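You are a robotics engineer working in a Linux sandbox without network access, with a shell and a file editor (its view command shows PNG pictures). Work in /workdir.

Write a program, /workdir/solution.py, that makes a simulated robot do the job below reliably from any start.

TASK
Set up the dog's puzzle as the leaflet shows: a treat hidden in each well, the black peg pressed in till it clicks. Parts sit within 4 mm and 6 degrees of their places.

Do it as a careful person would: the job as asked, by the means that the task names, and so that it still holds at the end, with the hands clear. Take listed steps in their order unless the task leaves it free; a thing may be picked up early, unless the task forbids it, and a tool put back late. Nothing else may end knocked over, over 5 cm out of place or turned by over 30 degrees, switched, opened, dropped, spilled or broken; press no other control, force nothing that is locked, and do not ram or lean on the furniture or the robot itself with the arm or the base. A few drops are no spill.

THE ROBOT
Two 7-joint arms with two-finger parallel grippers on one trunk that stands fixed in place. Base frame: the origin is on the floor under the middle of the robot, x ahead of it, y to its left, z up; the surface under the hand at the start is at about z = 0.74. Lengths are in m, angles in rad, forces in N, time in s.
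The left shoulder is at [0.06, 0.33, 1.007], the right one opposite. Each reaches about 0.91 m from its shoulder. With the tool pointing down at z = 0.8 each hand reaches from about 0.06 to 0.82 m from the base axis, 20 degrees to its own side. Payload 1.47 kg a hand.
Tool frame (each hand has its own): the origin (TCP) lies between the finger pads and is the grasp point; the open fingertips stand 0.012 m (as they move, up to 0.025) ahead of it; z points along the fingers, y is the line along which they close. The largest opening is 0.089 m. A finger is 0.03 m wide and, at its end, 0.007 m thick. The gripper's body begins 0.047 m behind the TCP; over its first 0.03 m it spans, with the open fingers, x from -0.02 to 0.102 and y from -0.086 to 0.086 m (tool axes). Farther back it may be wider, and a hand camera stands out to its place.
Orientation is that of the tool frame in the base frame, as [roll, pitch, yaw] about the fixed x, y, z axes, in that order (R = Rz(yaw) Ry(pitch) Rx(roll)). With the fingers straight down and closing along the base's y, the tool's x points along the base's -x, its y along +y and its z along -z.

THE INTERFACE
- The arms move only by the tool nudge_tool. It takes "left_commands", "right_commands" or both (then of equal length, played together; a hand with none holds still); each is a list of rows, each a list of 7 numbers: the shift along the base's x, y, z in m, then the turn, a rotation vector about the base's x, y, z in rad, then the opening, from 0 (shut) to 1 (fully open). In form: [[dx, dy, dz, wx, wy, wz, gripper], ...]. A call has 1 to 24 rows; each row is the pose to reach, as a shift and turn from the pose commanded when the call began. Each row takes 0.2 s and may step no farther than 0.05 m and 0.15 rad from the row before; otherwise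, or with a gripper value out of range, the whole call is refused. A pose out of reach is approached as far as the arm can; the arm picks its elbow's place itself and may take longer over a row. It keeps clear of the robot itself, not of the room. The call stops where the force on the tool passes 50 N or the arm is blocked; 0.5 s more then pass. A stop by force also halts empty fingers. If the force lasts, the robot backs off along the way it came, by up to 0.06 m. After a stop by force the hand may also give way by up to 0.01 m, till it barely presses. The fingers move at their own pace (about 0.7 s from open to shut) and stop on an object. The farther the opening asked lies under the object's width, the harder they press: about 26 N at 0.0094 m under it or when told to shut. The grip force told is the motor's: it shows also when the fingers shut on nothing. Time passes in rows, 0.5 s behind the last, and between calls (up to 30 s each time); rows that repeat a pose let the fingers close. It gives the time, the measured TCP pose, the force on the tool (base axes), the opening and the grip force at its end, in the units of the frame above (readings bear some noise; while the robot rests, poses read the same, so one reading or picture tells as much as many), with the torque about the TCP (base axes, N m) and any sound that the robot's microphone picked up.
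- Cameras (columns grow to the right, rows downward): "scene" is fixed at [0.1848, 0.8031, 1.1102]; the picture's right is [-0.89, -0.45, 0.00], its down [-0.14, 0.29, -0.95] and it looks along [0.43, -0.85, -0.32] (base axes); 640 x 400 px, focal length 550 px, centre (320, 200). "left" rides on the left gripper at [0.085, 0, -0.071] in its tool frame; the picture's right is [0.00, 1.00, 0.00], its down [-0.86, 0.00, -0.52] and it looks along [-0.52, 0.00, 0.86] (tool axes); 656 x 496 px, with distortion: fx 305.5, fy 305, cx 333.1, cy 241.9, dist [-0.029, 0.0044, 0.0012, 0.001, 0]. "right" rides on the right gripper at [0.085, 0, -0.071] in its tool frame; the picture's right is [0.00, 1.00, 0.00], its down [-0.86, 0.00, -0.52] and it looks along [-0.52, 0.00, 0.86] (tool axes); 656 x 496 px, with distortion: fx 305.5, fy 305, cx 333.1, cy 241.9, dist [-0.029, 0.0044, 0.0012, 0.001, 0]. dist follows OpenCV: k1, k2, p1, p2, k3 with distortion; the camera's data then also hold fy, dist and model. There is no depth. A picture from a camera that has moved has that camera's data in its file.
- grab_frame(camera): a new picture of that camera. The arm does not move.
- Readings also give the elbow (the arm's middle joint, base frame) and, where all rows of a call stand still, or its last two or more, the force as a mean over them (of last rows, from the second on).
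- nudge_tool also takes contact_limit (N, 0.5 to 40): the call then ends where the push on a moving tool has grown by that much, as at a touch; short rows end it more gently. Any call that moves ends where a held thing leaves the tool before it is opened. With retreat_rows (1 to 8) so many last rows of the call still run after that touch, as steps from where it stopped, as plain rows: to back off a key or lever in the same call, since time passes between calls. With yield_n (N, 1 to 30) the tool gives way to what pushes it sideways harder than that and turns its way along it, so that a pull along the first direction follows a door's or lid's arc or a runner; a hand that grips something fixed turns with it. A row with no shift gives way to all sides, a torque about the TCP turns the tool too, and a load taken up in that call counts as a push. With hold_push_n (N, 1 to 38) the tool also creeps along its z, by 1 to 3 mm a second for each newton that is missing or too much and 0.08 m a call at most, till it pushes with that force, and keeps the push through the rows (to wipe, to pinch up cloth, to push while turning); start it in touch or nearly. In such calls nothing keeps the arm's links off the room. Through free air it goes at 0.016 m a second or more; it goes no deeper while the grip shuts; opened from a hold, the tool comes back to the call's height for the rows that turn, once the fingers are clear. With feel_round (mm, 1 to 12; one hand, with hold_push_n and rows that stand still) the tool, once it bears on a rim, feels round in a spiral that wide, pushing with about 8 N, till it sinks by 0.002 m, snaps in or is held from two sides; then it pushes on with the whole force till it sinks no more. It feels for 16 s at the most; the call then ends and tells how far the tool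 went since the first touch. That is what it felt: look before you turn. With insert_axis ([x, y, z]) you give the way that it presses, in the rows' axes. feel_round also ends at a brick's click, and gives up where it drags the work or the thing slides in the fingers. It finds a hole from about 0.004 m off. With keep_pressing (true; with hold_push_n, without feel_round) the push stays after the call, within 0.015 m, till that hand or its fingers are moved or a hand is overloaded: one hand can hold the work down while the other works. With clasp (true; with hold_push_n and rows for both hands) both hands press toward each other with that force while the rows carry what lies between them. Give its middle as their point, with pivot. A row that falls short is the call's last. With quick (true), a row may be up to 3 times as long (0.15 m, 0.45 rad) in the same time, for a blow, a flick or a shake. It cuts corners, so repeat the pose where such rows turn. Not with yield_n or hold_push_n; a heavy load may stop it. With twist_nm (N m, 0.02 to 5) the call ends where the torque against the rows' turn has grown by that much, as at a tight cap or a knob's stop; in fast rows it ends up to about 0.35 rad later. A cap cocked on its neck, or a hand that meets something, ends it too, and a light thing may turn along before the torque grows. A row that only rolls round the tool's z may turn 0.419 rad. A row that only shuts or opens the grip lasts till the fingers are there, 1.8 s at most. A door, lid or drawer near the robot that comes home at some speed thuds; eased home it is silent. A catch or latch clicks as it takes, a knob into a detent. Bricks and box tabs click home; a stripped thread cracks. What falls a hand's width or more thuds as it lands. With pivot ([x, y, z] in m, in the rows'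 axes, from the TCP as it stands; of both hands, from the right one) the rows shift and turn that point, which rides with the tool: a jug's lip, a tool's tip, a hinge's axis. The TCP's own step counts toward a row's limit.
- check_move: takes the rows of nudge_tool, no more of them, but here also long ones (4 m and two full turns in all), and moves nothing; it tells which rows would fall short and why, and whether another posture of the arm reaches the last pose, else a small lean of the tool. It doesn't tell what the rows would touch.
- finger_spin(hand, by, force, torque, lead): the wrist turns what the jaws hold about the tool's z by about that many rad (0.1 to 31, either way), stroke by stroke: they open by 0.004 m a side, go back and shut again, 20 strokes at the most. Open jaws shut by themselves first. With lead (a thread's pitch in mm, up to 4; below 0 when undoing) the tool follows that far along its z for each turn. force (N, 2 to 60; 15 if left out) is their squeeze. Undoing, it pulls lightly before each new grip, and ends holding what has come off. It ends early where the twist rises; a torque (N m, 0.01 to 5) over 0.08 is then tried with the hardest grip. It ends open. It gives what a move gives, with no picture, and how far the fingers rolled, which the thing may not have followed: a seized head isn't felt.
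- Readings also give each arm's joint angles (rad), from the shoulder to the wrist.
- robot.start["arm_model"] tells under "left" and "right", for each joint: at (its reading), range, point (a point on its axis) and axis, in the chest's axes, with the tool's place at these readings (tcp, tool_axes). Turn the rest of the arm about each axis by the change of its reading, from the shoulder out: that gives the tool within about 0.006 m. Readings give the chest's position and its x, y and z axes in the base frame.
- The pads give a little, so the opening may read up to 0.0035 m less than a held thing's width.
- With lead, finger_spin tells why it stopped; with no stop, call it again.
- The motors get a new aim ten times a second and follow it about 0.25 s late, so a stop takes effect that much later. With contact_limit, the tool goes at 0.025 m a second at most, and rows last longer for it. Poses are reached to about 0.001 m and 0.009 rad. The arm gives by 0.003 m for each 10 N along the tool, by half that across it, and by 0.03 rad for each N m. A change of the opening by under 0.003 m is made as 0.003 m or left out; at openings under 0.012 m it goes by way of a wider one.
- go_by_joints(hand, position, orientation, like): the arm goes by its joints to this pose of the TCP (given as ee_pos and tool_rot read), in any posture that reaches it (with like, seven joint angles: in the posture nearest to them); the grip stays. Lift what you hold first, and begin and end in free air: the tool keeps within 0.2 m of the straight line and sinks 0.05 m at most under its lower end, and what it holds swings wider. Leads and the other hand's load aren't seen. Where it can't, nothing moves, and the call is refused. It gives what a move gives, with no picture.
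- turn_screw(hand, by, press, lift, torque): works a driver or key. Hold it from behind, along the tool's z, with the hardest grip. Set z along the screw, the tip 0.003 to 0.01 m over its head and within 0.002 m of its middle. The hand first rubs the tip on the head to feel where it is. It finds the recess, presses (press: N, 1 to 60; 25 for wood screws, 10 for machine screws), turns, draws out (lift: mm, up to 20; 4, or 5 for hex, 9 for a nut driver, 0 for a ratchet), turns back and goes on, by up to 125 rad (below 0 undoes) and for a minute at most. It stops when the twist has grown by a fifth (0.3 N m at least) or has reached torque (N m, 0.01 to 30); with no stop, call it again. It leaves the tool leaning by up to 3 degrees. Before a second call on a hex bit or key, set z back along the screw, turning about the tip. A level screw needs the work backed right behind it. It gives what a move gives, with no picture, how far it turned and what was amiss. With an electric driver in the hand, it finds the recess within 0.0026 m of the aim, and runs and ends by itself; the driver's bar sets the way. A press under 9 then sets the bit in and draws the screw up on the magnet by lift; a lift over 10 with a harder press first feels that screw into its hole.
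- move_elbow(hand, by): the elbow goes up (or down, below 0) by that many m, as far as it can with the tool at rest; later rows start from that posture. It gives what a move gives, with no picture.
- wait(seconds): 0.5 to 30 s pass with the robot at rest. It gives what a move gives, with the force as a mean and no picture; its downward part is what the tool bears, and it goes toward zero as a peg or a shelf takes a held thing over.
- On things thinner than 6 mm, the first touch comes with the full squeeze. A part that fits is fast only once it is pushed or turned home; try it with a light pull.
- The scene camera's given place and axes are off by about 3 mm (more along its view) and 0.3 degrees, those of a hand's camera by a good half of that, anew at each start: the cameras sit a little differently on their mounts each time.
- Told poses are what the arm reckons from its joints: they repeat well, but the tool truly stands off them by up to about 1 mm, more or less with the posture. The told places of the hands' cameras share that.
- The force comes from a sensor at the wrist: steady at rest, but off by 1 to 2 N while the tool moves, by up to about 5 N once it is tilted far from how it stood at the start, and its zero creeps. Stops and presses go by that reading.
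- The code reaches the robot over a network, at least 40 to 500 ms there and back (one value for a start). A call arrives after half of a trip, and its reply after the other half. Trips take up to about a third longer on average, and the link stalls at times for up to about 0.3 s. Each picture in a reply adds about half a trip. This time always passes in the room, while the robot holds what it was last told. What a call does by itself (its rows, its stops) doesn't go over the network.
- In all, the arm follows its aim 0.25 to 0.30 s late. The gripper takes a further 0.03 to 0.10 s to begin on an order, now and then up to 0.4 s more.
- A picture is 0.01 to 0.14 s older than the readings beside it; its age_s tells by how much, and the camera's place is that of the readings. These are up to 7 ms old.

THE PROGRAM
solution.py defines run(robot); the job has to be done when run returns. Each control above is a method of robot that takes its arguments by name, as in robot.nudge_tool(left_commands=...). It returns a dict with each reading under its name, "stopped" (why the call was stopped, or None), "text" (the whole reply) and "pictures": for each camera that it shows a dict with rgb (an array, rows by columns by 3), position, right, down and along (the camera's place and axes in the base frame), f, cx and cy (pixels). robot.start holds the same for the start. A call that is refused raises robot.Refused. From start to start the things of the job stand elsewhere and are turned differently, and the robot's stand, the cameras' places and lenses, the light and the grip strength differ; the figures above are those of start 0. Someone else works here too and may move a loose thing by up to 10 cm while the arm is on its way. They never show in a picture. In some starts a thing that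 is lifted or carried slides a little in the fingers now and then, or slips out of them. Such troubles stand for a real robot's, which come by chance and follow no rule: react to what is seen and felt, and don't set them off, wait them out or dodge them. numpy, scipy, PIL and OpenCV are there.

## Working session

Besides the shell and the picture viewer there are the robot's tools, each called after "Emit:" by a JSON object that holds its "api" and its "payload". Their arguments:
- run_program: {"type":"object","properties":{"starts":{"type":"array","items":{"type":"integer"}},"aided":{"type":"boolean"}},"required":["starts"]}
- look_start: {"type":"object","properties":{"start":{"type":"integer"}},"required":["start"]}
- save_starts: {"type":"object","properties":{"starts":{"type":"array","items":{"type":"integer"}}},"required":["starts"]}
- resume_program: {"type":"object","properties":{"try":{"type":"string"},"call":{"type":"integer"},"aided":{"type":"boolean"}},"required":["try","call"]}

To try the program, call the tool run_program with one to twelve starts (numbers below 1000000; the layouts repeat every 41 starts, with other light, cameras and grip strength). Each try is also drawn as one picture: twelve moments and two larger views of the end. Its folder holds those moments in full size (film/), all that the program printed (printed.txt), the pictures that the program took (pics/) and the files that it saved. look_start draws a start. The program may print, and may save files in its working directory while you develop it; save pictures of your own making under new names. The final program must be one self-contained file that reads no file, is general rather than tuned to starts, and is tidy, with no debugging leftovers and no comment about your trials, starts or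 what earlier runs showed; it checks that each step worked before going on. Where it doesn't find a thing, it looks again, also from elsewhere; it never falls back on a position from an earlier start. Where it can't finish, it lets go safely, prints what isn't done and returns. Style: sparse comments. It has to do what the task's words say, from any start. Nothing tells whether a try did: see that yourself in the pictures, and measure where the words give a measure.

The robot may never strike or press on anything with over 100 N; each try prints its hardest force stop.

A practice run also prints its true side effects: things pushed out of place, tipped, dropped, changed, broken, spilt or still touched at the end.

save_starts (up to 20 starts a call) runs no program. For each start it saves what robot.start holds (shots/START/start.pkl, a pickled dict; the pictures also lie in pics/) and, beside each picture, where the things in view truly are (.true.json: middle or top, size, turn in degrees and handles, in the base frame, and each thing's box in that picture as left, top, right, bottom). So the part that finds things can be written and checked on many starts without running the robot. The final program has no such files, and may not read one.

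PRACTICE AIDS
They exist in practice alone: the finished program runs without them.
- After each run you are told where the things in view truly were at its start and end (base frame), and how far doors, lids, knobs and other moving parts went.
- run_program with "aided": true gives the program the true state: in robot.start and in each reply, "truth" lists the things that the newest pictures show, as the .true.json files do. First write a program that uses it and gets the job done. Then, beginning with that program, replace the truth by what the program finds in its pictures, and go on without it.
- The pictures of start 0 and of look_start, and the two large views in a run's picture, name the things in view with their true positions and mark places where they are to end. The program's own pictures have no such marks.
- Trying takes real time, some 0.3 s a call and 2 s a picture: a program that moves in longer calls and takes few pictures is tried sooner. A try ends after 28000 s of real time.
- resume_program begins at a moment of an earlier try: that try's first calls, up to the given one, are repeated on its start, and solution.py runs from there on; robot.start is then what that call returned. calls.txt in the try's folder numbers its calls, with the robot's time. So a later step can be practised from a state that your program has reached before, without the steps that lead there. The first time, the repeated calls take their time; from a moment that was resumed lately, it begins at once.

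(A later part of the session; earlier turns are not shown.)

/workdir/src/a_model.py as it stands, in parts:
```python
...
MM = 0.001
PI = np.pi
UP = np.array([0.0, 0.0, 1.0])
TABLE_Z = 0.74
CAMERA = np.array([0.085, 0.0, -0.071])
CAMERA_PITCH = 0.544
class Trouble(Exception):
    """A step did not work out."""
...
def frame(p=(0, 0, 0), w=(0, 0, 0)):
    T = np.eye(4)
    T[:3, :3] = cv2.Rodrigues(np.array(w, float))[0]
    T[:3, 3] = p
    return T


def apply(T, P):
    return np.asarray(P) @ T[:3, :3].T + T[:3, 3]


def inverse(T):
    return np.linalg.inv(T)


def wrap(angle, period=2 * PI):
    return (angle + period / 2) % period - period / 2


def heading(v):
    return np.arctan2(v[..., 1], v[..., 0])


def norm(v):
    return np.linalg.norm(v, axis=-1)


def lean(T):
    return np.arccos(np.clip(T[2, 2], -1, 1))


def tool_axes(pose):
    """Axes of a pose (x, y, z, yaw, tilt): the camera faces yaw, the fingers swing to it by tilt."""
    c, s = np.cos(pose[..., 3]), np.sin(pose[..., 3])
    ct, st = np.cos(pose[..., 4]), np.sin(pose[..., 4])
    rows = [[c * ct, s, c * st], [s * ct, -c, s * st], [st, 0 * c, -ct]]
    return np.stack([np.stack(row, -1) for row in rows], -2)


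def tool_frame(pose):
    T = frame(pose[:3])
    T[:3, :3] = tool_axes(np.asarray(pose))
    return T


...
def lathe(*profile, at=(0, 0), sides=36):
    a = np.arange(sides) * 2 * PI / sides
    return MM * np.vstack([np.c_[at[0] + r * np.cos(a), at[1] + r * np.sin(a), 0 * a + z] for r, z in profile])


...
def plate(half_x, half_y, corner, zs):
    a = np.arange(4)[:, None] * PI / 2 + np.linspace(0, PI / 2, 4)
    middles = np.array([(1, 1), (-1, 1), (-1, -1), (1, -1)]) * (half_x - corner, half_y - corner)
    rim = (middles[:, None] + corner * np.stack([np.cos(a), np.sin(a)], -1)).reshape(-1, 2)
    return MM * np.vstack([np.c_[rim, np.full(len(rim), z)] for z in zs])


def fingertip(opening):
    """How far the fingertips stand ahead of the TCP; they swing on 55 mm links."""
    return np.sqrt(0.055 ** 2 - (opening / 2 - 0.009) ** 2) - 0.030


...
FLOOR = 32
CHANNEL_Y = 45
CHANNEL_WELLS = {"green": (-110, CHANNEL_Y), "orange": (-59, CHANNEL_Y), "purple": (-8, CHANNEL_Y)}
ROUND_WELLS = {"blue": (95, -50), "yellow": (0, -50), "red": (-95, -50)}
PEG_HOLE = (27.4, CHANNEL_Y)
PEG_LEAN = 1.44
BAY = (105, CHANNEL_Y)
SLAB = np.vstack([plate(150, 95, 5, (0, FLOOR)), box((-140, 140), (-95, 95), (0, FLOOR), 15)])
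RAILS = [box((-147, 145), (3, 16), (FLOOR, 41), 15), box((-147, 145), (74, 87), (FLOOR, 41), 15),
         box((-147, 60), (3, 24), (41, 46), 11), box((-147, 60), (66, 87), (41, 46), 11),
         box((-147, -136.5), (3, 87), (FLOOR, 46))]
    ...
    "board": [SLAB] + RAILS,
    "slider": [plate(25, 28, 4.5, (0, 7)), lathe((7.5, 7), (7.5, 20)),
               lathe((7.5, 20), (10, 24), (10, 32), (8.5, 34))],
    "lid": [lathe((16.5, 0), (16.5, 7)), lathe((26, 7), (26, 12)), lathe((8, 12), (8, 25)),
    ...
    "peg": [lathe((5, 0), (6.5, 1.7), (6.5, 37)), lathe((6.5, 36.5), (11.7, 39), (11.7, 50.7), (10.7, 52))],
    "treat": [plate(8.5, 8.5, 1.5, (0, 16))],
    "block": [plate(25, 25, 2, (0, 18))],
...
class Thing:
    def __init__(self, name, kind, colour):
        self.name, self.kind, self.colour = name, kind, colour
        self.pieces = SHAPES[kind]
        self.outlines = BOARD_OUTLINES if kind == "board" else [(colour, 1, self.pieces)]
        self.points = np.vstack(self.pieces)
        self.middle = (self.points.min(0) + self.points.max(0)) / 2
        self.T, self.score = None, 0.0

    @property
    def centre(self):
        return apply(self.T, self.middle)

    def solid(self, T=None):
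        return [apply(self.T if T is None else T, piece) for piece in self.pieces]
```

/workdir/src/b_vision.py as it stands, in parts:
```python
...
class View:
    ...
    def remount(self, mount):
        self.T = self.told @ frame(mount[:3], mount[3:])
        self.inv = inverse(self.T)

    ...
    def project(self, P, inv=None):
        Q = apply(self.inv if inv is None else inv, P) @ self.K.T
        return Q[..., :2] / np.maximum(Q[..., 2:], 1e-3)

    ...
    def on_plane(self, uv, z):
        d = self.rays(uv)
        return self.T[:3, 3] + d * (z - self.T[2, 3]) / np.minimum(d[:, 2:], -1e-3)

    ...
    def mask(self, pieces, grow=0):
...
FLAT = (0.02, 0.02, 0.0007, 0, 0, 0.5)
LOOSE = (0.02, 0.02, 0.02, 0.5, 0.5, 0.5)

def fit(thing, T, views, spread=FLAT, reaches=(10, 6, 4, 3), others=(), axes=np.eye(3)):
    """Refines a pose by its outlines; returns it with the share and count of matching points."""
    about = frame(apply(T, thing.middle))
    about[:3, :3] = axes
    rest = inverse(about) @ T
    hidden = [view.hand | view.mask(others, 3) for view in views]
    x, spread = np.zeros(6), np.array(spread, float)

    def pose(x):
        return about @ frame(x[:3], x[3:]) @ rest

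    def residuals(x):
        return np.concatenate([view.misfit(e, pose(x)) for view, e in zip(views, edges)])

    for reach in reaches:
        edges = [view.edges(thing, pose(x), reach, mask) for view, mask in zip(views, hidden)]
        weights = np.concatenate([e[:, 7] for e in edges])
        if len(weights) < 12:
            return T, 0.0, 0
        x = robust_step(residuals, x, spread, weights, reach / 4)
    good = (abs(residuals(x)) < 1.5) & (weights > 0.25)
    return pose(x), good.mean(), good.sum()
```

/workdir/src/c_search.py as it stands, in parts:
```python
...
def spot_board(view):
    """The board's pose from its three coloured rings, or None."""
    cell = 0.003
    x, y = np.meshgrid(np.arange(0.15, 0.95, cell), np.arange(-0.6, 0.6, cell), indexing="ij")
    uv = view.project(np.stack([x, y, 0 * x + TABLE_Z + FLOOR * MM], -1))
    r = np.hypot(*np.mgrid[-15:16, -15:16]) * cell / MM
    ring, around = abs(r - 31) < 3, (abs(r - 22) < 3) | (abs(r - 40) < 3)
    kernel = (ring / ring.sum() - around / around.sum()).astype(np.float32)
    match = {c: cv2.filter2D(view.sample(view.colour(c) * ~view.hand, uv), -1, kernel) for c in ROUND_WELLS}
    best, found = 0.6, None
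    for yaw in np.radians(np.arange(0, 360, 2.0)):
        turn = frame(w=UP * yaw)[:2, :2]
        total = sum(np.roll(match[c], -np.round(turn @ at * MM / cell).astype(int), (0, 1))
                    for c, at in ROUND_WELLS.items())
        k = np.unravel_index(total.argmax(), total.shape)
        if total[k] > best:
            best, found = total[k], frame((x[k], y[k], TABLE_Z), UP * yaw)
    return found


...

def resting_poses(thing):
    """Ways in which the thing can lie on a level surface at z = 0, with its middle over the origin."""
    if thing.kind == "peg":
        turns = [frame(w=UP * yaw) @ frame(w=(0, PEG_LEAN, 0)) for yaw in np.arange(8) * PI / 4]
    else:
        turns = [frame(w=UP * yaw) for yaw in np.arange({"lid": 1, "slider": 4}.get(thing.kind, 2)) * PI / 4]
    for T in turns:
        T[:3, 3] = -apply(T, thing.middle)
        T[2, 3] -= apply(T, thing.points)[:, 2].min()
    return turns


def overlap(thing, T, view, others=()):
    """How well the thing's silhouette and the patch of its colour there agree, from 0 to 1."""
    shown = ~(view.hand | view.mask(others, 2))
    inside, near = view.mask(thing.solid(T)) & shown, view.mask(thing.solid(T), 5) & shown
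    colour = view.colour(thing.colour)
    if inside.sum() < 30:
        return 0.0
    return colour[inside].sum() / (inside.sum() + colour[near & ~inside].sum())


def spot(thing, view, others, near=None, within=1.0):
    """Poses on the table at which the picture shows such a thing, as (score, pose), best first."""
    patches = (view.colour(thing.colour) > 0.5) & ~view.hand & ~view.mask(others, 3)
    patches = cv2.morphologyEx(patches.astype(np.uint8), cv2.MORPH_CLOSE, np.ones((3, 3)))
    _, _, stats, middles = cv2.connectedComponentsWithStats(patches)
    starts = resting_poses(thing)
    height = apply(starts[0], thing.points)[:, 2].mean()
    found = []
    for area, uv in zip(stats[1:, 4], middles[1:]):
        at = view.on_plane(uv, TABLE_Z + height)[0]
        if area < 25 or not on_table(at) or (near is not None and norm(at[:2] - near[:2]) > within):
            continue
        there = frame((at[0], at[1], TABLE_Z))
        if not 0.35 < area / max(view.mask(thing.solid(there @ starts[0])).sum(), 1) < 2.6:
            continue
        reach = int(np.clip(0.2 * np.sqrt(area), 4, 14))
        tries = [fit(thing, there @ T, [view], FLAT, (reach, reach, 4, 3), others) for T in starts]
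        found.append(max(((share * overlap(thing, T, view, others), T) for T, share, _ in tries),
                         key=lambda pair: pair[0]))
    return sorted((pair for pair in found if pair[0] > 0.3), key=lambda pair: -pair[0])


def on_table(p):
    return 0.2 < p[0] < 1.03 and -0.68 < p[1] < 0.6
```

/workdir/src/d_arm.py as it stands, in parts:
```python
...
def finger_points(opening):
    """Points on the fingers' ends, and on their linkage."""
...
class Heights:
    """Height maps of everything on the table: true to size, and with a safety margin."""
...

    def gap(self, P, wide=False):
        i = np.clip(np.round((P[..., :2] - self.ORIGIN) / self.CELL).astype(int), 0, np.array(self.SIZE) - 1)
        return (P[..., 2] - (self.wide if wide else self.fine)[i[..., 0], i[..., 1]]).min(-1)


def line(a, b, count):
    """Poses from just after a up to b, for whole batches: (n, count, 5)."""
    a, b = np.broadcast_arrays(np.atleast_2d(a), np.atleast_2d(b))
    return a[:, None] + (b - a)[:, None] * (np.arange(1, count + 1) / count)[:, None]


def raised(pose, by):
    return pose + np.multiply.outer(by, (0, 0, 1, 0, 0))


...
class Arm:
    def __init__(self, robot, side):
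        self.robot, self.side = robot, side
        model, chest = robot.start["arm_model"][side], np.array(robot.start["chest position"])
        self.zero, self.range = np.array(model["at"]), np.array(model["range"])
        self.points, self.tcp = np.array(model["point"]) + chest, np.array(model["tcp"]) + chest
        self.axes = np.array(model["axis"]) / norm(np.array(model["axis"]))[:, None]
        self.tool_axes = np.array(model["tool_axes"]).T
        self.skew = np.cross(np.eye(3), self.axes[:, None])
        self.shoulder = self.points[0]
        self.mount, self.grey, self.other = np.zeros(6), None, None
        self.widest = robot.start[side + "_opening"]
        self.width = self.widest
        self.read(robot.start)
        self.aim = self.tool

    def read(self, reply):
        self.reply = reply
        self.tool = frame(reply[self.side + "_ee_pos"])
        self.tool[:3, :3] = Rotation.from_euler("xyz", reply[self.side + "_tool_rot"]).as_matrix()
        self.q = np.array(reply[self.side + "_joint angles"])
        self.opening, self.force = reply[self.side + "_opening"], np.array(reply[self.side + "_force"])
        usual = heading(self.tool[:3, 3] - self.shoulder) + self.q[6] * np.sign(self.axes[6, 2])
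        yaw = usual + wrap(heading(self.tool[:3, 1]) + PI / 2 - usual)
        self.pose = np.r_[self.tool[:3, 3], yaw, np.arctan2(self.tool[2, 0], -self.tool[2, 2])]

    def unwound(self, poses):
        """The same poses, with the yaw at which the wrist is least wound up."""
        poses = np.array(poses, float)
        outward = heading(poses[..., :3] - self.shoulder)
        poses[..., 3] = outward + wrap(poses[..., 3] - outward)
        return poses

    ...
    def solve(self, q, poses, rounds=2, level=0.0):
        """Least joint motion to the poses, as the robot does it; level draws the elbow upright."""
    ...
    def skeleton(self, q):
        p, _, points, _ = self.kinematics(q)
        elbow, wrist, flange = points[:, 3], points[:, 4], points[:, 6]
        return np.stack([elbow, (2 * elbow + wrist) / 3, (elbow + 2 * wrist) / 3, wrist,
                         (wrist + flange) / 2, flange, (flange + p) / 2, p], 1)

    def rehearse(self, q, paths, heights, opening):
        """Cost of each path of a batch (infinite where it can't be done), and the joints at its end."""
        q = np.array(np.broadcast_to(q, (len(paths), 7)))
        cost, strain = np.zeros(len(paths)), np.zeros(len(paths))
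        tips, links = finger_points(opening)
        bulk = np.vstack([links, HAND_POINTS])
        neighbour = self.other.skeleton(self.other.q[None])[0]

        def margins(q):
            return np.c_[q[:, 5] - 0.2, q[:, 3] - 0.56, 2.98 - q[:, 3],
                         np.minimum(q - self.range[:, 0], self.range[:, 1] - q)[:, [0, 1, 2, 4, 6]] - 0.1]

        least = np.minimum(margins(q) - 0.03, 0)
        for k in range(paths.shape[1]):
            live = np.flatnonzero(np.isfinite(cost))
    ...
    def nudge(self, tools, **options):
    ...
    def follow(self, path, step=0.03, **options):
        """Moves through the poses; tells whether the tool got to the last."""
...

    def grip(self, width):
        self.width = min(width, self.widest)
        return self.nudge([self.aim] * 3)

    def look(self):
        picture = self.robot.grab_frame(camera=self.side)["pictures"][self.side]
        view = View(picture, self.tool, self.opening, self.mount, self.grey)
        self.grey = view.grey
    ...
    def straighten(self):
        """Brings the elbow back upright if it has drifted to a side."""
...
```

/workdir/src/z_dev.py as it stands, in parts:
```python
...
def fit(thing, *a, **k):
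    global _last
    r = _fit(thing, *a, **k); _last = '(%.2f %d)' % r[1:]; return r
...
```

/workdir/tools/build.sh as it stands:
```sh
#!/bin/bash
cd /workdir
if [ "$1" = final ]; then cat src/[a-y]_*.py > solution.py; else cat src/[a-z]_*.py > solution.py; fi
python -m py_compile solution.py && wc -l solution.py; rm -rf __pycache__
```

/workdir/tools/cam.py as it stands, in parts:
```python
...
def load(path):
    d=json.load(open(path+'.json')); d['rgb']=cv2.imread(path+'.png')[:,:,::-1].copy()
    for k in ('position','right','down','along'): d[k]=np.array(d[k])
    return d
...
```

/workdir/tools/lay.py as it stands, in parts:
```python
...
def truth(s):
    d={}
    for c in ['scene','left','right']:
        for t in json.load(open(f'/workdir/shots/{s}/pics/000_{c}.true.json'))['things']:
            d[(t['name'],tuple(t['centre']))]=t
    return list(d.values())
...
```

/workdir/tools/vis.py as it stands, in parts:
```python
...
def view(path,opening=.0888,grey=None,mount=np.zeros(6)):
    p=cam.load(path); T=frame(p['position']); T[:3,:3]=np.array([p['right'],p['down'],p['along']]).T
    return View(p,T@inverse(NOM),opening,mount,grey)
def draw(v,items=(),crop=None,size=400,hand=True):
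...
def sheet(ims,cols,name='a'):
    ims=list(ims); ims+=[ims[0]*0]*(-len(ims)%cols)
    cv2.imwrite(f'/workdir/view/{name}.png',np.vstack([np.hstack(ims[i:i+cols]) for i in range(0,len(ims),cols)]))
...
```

View /workdir/view/a.png

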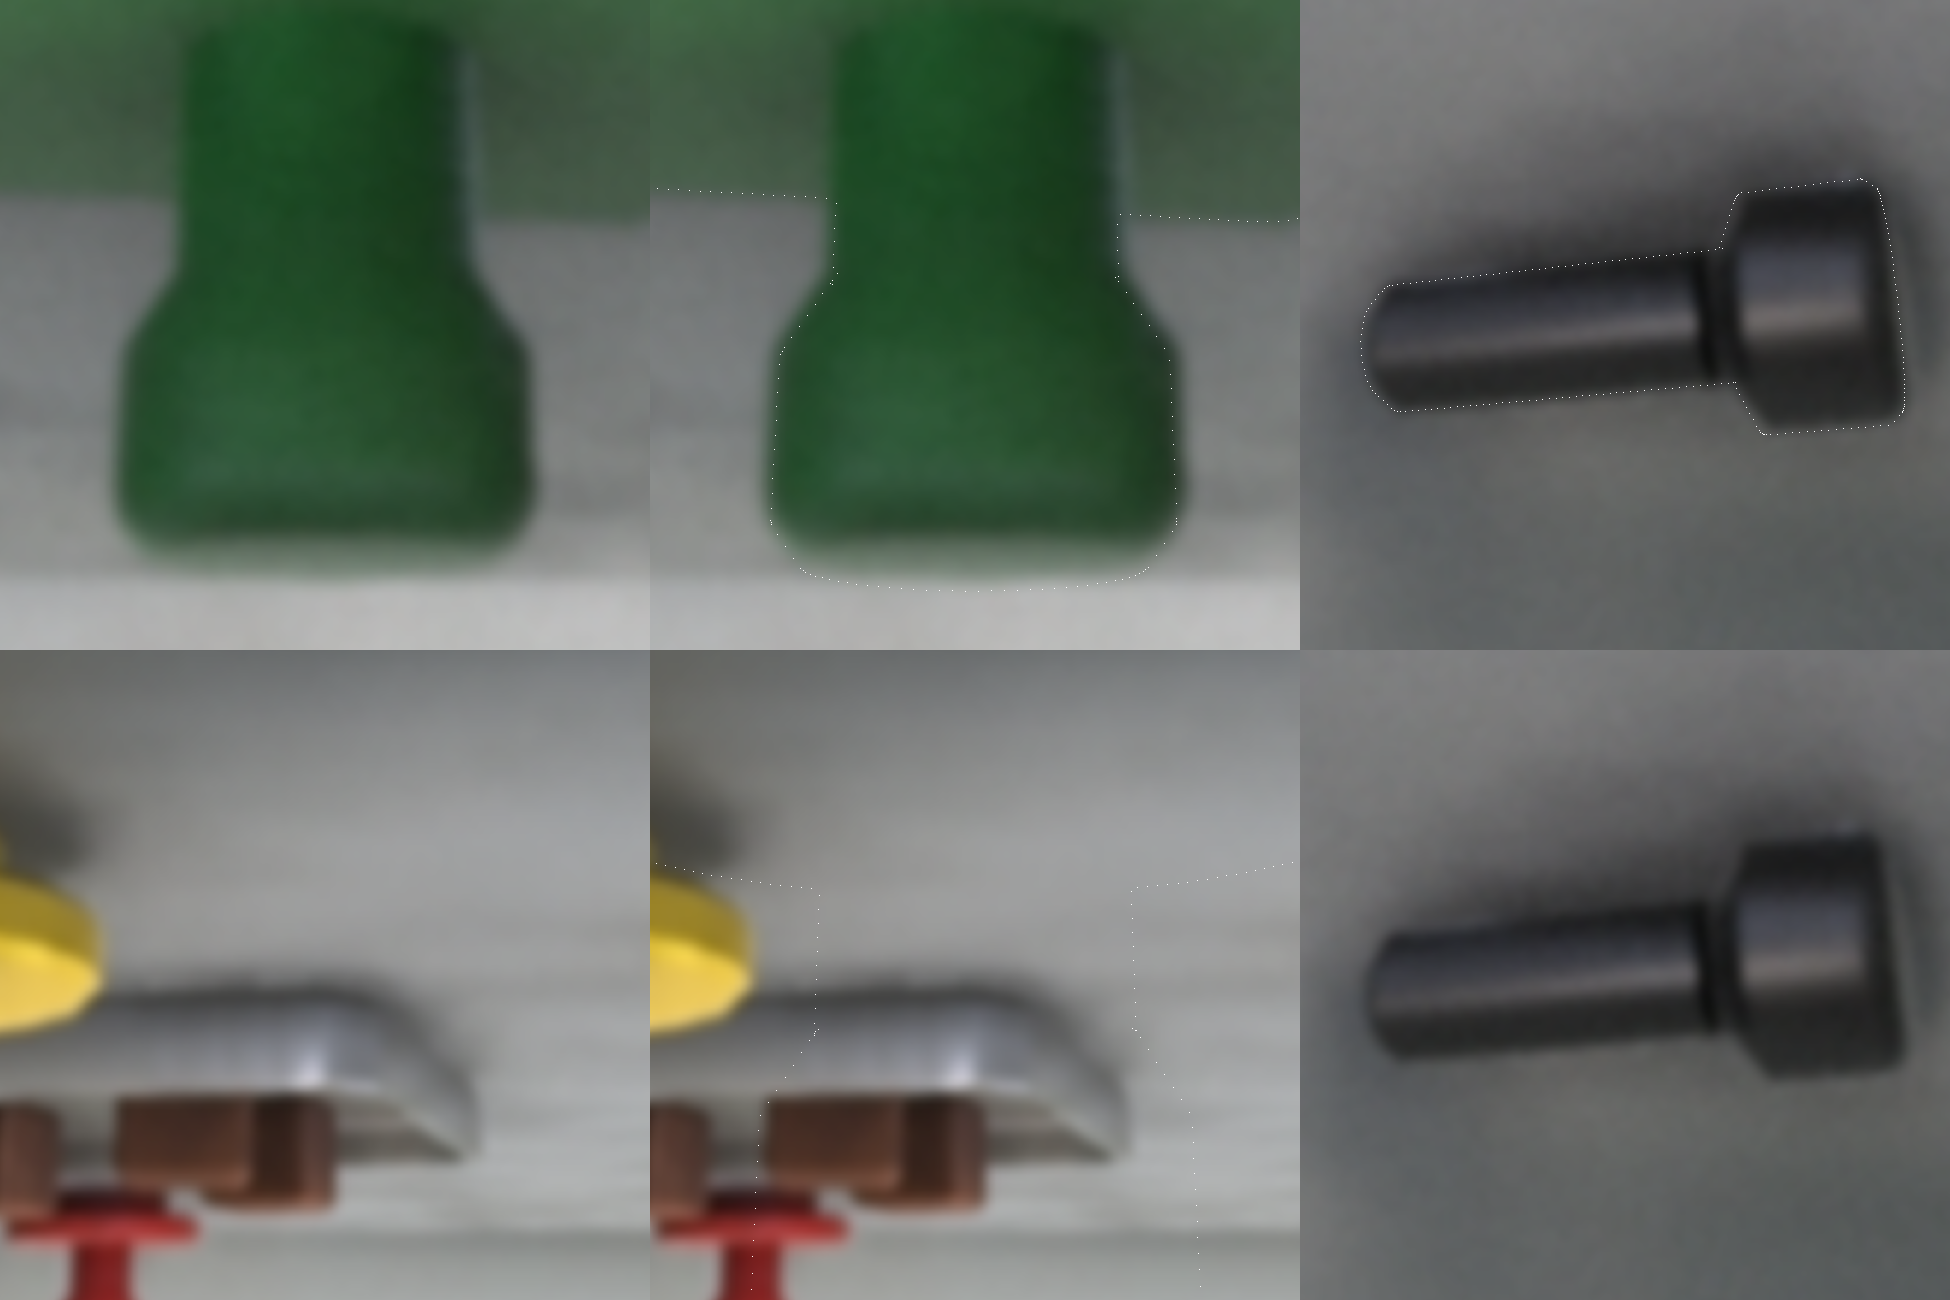

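```bash
cd /workdir; cat > /tmp/t3.py <<'EOF'
import sys; sys.path.insert(0,'/workdir/tools')
from vis import *
R='/workdir/runs/006_start0/pics/'
g=view(R+'013_left').grey
mount=np.array([-0.39,-0.46,4.56,-0.69,-1.21,-0.2])*MM
th=Thing('t','treat','brown'); ims=[]
for (a,b),c,yaw in (((49,51),(.615,.18,.744),-79),((74,76),(.66,.189,.744),-58),((98,100),(.606,.224,.744),-86)):
    V=[view(R+'%03d_left'%n,.028,g,mount) for n in (a,b)]
    T0=frame(c,UP*np.radians(yaw))
    for vs in (V,V[:1],V[1:]):
        T,sh,n=fit(th,T0,vs,(.02,.02,.005,0,0,.5),(5,3,3,3)); print(len(vs),sh,n,(T-T0)[:3,3]*1e3)
    ims+=[draw(v,[(th,T0)],(v.project(apply(T0,th.middle)),40),480) for v in V]
for n in (71,95,118):
    v=view(R+'%03d_left'%n,.023,g,mount); ims.append(draw(v,[],((333,240),110),480))
for n in (58,64,88):
    v=view(R+'%03d_left'%n,.014,g,mount); ims.append(draw(v,[],((333,300),60),480))
sheet(ims,4)
EOF
python /tmp/t3.py
```

```text
2 0.8975409836065574 219 [-0.42  0.07 -2.95]
1 1.0 122 [-1.54  0.02 -5.65]
1 0.8114754098360656 99 [-1.57 -0.22 -2.82]
2 0.9057377049180327 221 [-0.12  0.03 -2.92]
1 1.0 122 [-1.24 -0.43 -5.61]
1 0.819672131147541 100 [ 0.39  0.3  -2.32]
2 0.8729508196721312 213 [-1.    0.36 -3.  ]
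1 1.0 122 [-1.52  0.5  -5.06]
1 0.9754098360655737 119 [-2.07  0.19 -3.5 ]
```

View /workdir/view/a.png

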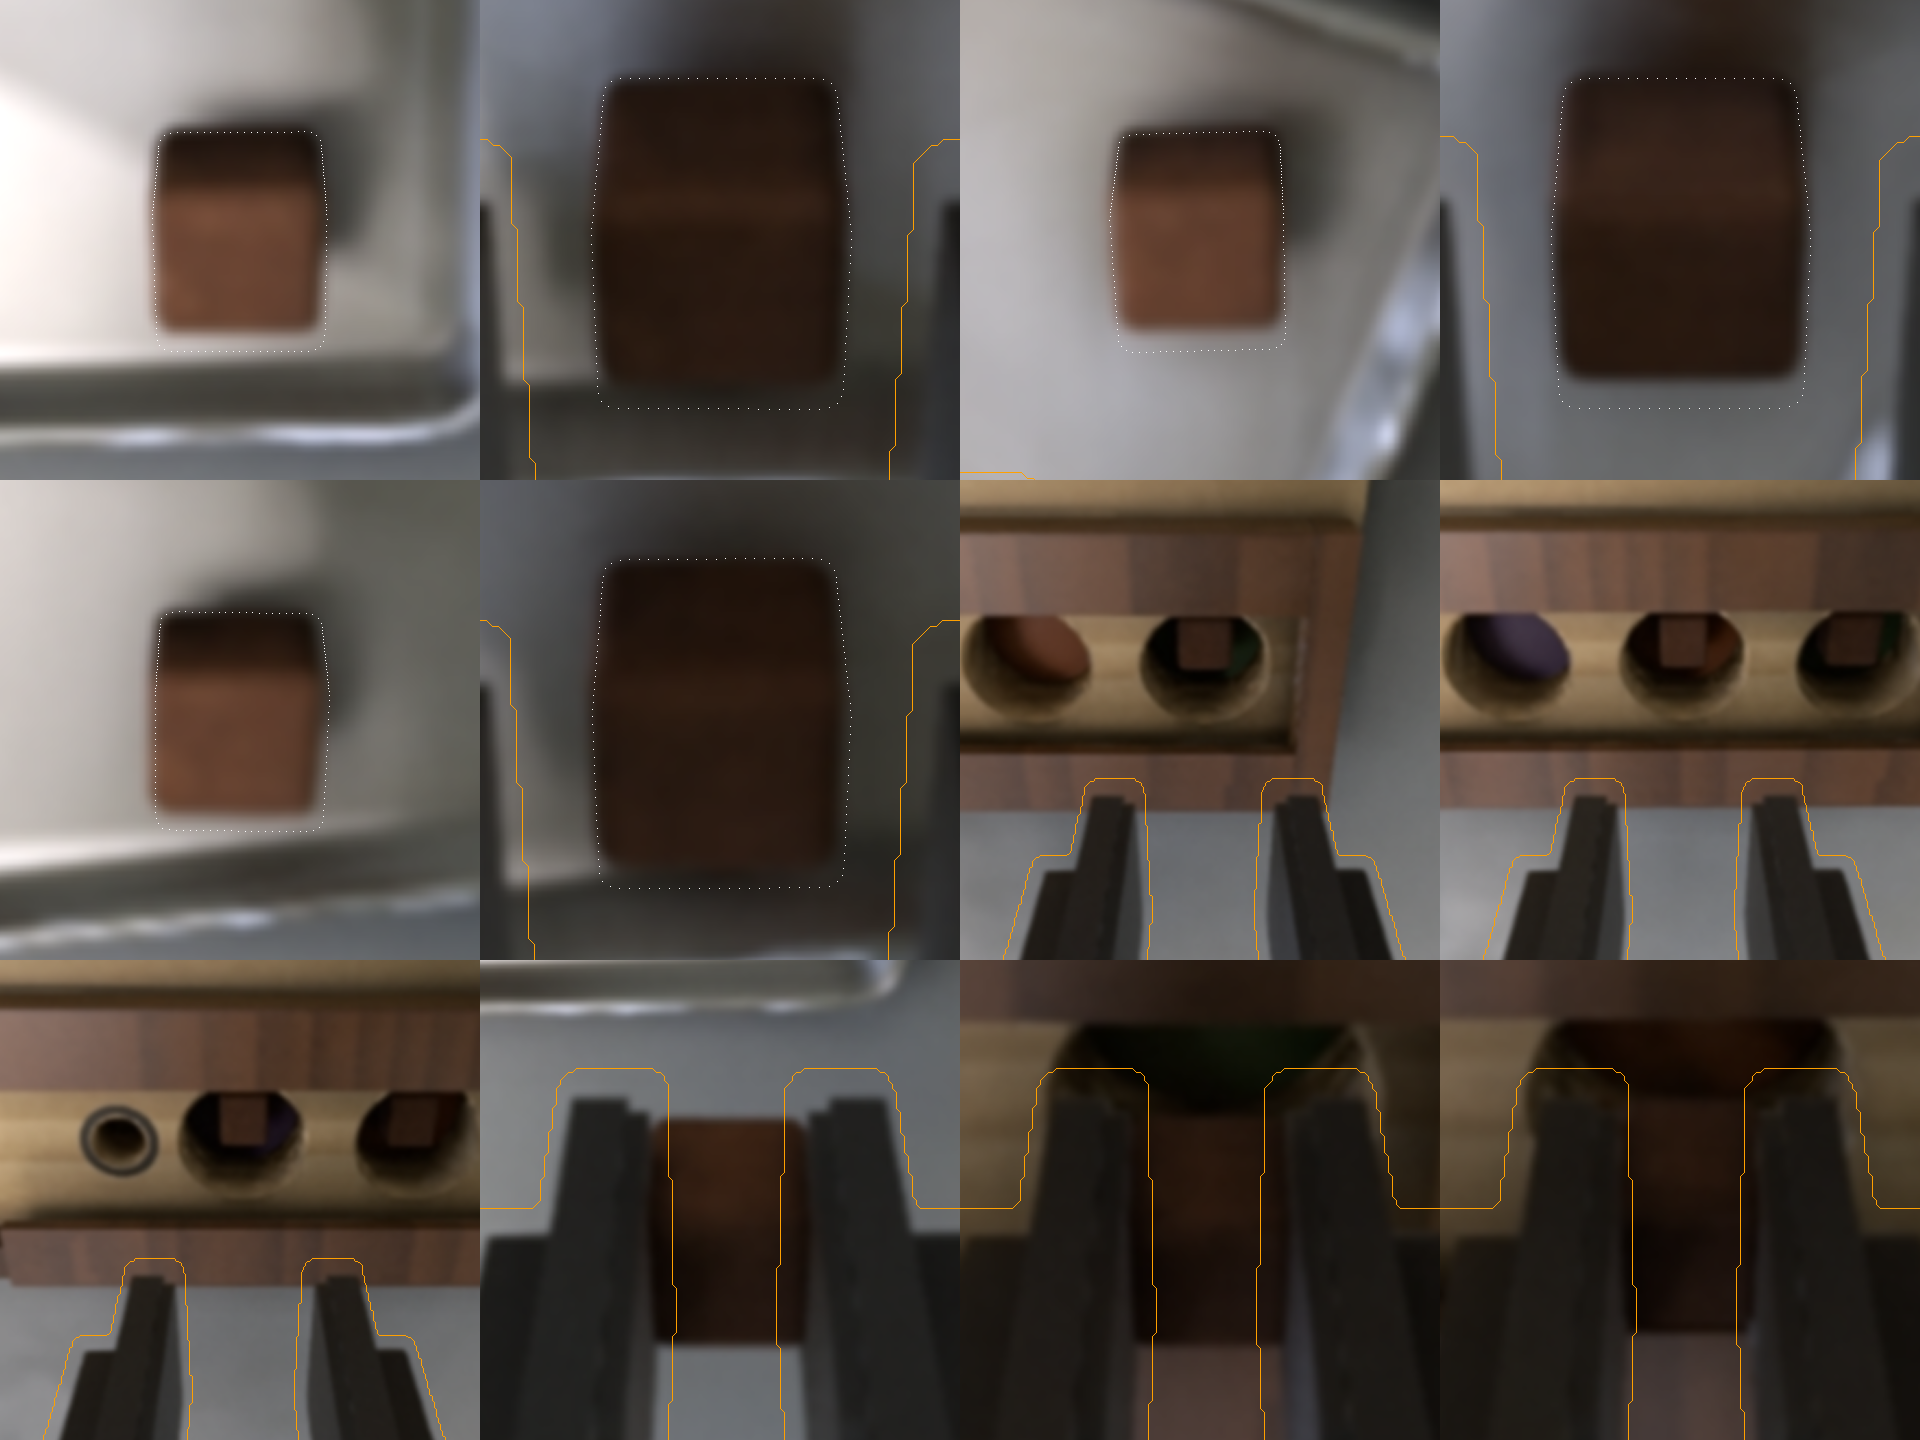

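```bash
cd /workdir; mkdir -p old; cp -r src old/src1; rm src/e_job.py src/f_hands.py
python - <<'EOF'
def sub(p,*pairs):
    s=open(p).read()
    for a,b in pairs:
        assert s.count(a)==1,(p,a,s.count(a)); s=s.replace(a,b)
    open(p,'w').write(s)
sub('src/a_model.py',
('''    """Axes of a pose (x, y, z, yaw, tilt): the camera faces yaw, the fingers swing to it by tilt."""
    c, s = np.cos(pose[..., 3]), np.sin(pose[..., 3])
    ct, st = np.cos(pose[..., 4]), np.sin(pose[..., 4])
    rows = [[c * ct, s, c * st], [s * ct, -c, s * st], [st, 0 * c, -ct]]
    return np.stack([np.stack(row, -1) for row in rows], -2)
''','''    """Axes of a pose (x, y, z, yaw, tilt, roll): the camera faces yaw, the fingers swing to it by tilt."""
    (c, ct, cr), (s, st, sr) = (np.moveaxis(f(pose[..., 3:, None]), -2, 0) for f in (np.cos, np.sin))
    ahead, left = np.concatenate([ct, 0 * ct, st], -1), np.concatenate([-sr * st, -cr, sr * ct], -1)
    return np.stack([c * ahead - s * left, s * ahead + c * left, np.concatenate([cr * st, -sr, -cr * ct], -1)], -2)
'''),
('''lathe((7.5, 7), (7.5, 20)),
               lathe((7.5, 20), (10, 24), (10, 32), (8.5, 34))],''','''lathe((7.7, 7), (7.7, 20)),
               lathe((7.7, 20), (10.4, 24), (10.4, 32), (8.3, 34))],'''),
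('''"treat": [plate(8.5, 8.5, 1.5, (0, 16))],''','''"treat": [np.vstack([plate(6.7, 6.7, 0.2, (0, 16)), plate(8, 8, 1.5, (0.5, 15.5)), plate(8.5, 8.5, 2, (2, 14))])],'''),
('''PEG_LEAN = 1.44
''','''PEG_LEAN = 1.44
TOPPLED_LEAN = 2.12
DISH_FLOOR = 4
WELL_FLOOR = 7
'''),
('''        self.T, self.score = None, 0.0
''','''        self.T, self.score, self.missing = None, 0.0, False
'''))
sub('src/b_vision.py',
('''others=(), axes=np.eye(3)):''','''others=(), about=None):'''),
('''    about = frame(apply(T, thing.middle))
    about[:3, :3] = axes
''','''    about = frame(apply(T, thing.middle)) if about is None else about
'''))
sub('src/d_arm.py',
('''(n, count, 5)''','''(n, count, 6)'''),
('''(0, 0, 1, 0, 0))''','''(0, 0, 1, 0, 0, 0))'''),
('''    def gap(self, P, wide=False):
        i = np.clip(np.round((P[..., :2] - self.ORIGIN) / self.CELL).astype(int), 0, np.array(self.SIZE) - 1)
        return (P[..., 2] - (self.wide if wide else self.fine)[i[..., 0], i[..., 1]]).min(-1)
''','''    def under(self, P, wide=False):
        i = np.clip(np.round((P[..., :2] - self.ORIGIN) / self.CELL).astype(int), 0, np.array(self.SIZE) - 1)
        return (self.wide if wide else self.fine)[i[..., 0], i[..., 1]]

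    def gap(self, P, wide=False):
        return (P[..., 2] - self.under(P, wide)).min(-1)
'''),
('''np.arctan2(self.tool[2, 0], -self.tool[2, 2])]''','''np.arctan2(self.tool[2, 0], -self.tool[2, 2]),
                          -np.arcsin(self.tool[2, 1])]'''),
('''        self.aim = self.tool

    def read''','''        self.aim, self.parked_q = self.tool, self.q
        self.load, self.held = None, None

    def read'''),
('''self.other.skeleton(self.other.q[None])[0]''','''self.other.skeleton(self.other.parked_q[None])[0]'''),
('''    def grip(self, width):
        self.width = min(width, self.widest)
        return self.nudge([self.aim] * 3)

    def look(self):
        picture = self.robot.grab_frame(camera=self.side)["pictures"][self.side]
''','''    def move(self, path, step=0.03, **options):
        if not self.follow(path, step, **options):
            raise Trouble("the %s hand was held up" % self.side)

    def rise(self, by):
        """Goes straight up, slowly at first."""
        self.follow([raised(self.pose, by)], 0.012)

    def grip(self, width):
        self.width = min(width, self.widest)
        self.nudge([self.aim] * 2)

    def look(self, reply=None):
        picture = (reply or self.robot.grab_frame(camera=self.side))["pictures"][self.side]
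'''))
s=open('src/c_search.py').read()
s=s.replace('''"""The board's pose from its three coloured rings, or None."""''','''"""The board's likeliest pose by its three coloured rings, as (score, pose)."""''').replace("best, found = 0.6, None","best, found = 0.0, None").replace('''UP * yaw)
    return found


def spot_leaflet''','''UP * yaw)
    return best, found


def spot_leaflet''')
i=s.index('def resting_poses'); j=s.index('def overlap')
s=s[:i]+'''def resting(thing, turn):
    """The thing's pose, so turned, on a level surface at z = 0 with its middle over the origin."""
    T = frame(-apply(turn, thing.middle)) @ turn
    T[2, 3] -= apply(T, thing.points)[:, 2].min()
    return T


def leaning(towards, by):
    return frame(w=UP * towards) @ frame(w=(0, by, 0))


def resting_poses(thing, fallen=False):
    around = np.arange(8) * PI / 4
    spins = [frame(w=UP * yaw) for yaw in around[:{"lid": 1, "peg": 1, "slider": 4}.get(thing.kind, 2)]]
    turns = [leaning(yaw, PEG_LEAN) for yaw in around] if thing.kind == "peg" else list(spins)
    if fallen and thing.kind == "peg":
        turns += spins + [leaning(yaw, 0.5) for yaw in around[::2]]
    elif fallen and thing.kind != "treat":
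        turns += [leaning(yaw, TOPPLED_LEAN) @ spin for yaw in around for spin in spins[::2]]
        turns += [leaning(0, PI) @ spin for spin in spins]
    return [resting(thing, turn) for turn in turns]


'''+s[j:]
i=s.index('def spot(thing'); j=s.index('def on_table')
s=s[:i]+'''def spot(thing, view, others, ground=None):
    """Poses at which the picture shows such a thing, as (score, pose), best first.

    With a height map of the ground, it may also have toppled or lie on the board."""
    patches = ((view.colour(thing.colour) > 0.5) & ~view.hand & ~view.mask(others, 3)).astype(np.uint8)
    patches = cv2.morphologyEx(patches, cv2.MORPH_CLOSE, np.ones((3, 3)))
    if ground is not None:
        thin = int(0.008 * view.K[0, 0] / (view.T[2, 3] - TABLE_Z)) | 1
        patches = cv2.morphologyEx(patches, cv2.MORPH_OPEN, cv2.getStructuringElement(cv2.MORPH_ELLIPSE, (thin, thin)))
    _, _, stats, middles = cv2.connectedComponentsWithStats(patches)
    starts = resting_poses(thing, ground is not None)
    height = apply(starts[0], thing.points)[:, 2].mean()
    found = []
    for area, uv in zip(stats[1:, 4], middles[1:]):
        level = TABLE_Z + (DISH_FLOOR * MM if thing.kind == "treat" else 0)
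        if ground is not None:
            level = max(level, ground.under(view.on_plane(uv, TABLE_Z + FLOOR * MM + height)[0]))
        at = view.on_plane(uv, level + height)[0]
        there = frame((at[0], at[1], level))
        if area < 25 or not on_table(at):
            continue
        if not 0.35 < area / max(view.mask(thing.solid(there @ starts[0])).sum(), 1) < 2.6:
            continue
        reach = int(np.clip(0.2 * np.sqrt(area), 4, 14))
        spread = FLAT if level < TABLE_Z + 0.01 else (0.02, 0.02, 0.005, 0.15, 0.15, 0.5)
        found.append(best_fit(thing, [there @ T for T in starts], [view], spread, (reach, reach, 4, 3), others))
    return sorted((pair for pair in found if pair[0] > 0.3), key=lambda pair: -pair[0])


def best_fit(thing, starts, views, spread, reaches, others):
    fits = [fit(thing, T, views, spread, reaches, others) for T in starts]
    return max(((share * np.mean([overlap(thing, T, view, others) for view in views]) if share > 0.2 else 0.0, T)
                for T, share, _ in fits), key=lambda pair: pair[0])


'''+s[j:]
open('src/c_search.py','w').write(s)
EOF
cat > src/e_places.py <<'EOF'


# ---------------------------------------------------------------- grasps and places

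CARRY = 0.08
# Per kind, in mm: the grip point's height on the thing, its width there, the opening to come with,
# and the height on the thing that the fingers must stay above.
GRIPS = {"treat": (12.5, 17, 28, 7.5), "slider": (28, 21, 42, 16), "lid": (33, 21, 44, 16), "peg": (45, 23, 44, -99)}
TILTS = (0, 0.18, 0.35, 0.5, 0.62, 0.74, 0.84, 0.93)


def grip_point(thing, T=None):
    return apply(thing.T if T is None else T, UP * GRIPS[thing.kind][0] * MM)


def grasps(thing, heights, yaw=0.0):
    """Tool poses that take the thing by its knob, head or upper half, each as deep as there is room for."""
    _, width, opening, floor = np.array(GRIPS[thing.kind]) * MM
    if thing.kind == "treat":
        yaws, tilts = heading(thing.T[:3, 0]) + np.arange(4) * PI / 2, TILTS[:4]
    elif lean(thing.T) < 0.1:
        yaws, tilts = yaw + np.arange(24) * PI / 12, TILTS
    else:
        yaws, tilts = heading(thing.T[:3, 2]) + np.array([0, PI]), TILTS + (-0.18, -0.35, -0.5)
    poses = np.array([[(0, 0, 0, yaw, tilt, 0)] * 10 for tilt in tilts for yaw in yaws], float)
    axes, tilt = tool_axes(poses), poses[..., 4]
    inward = np.linspace(0.012, 0.003, 10) + 0 * tilt
    on_pad = np.stack([-np.clip(0.02 * tilt, -0.008, 0.008), 0 * tilt, fingertip(width) - inward], -1)
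    poses[..., :3] = grip_point(thing) - (axes @ on_pad[..., None])[..., 0]
    tips = poses[..., None, :3] + np.vstack([finger_points(w)[0] for w in (width, opening)]) @ axes.swapaxes(-1, -2)
    own = apply(inverse(thing.T), tips)
    room = (heights.gap(tips) > 0.002) & ((own[..., 2] > floor) | (norm(own[..., :2]) > 0.04)).all(-1)
    return poses[np.arange(len(poses)), room.argmax(1)][room.any(1)]


class Place:
    """A pose to set a thing down in, given in the board's frame or else the base's."""

    def __init__(self, T, board=None, period=None, cost=0.0):
        self.T, self.board, self.period, self.cost = T, board, period, cost

    def pose(self):
        return self.board.T @ self.T if self.board else self.T

    def tools(self, thing, held, near=None):
        """Tool poses that put the thing there, or the one nearest to a yaw; held is its pose in the tool's frame."""
        T, axis = self.pose(), held[:3, 2]
        level = np.array([0, 0, 0, 0, np.arctan2(axis[0], -axis[2]), -np.arcsin(axis[1])])
        if lean(T) > 0.1:
            yaws, tilts = heading(T[:3, 2]) + np.array([0, PI]), wrap(level[4] + lean(T) * np.array([-1, 1]))
        elif self.period:
            yaws = heading(T[:3, 0]) - heading(tool_axes(level) @ held[:3, 0]) + np.arange(0, 6.2, self.period)
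            tilts = level[4]
        else:
            yaws, tilts = (near or 0) + np.arange(18) * PI / 9, level[4]
        poses = np.tile(level, (len(yaws), 1))
        poses[:, 3], poses[:, 4] = (near or 0) + wrap(yaws - (near or 0)), tilts
        poses[:, :3] = T[:3, 3] - tool_axes(poses) @ held[:3, 3]
        if not self.board:
            poses[:, 2] = TABLE_Z - lowest(thing, held, poses)
        return poses if near is None else poses[abs(poses[:, 3] - near).argmin()]


def lowest(thing, held, poses):
    """Height of the held thing's lowest point over the TCP."""
    return (tool_axes(poses)[..., 2, :] @ apply(held, thing.points).T).min(-1)


def on_board(at, z):
    return frame(MM * np.array([*at, z]))


def cruise(start, ends, height):
    """Paths that rise to the height, cross over and come down to the ends."""
    start, ends = np.broadcast_arrays(np.atleast_2d(start), np.atleast_2d(ends))
    a, b = (raised(pose, np.maximum(height - pose[:, 2], 0)) for pose in (start, ends))
    return np.concatenate([line(start, a, 2), line(a, b, 18), line(b, ends, 3)], 1)


def ease_tilt(paths, share):
    """The same crossings with less tilt in their middle, which spares the wrist."""
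    paths = paths.copy()
    paths[:, 2:20, 4] *= 1 - share * np.sin(np.arange(1, 19) * PI / 18) ** 2
    return paths
EOF
cat > src/f_scene.py <<'EOF'


# ---------------------------------------------------------------- what is where

SURE = {"treat": 0.4, "slider": 0.5, "lid": 0.5, "peg": 0.35, "block": 0.5}
# How far a thing may shift and turn in the fingers, along and about the tool's axes.
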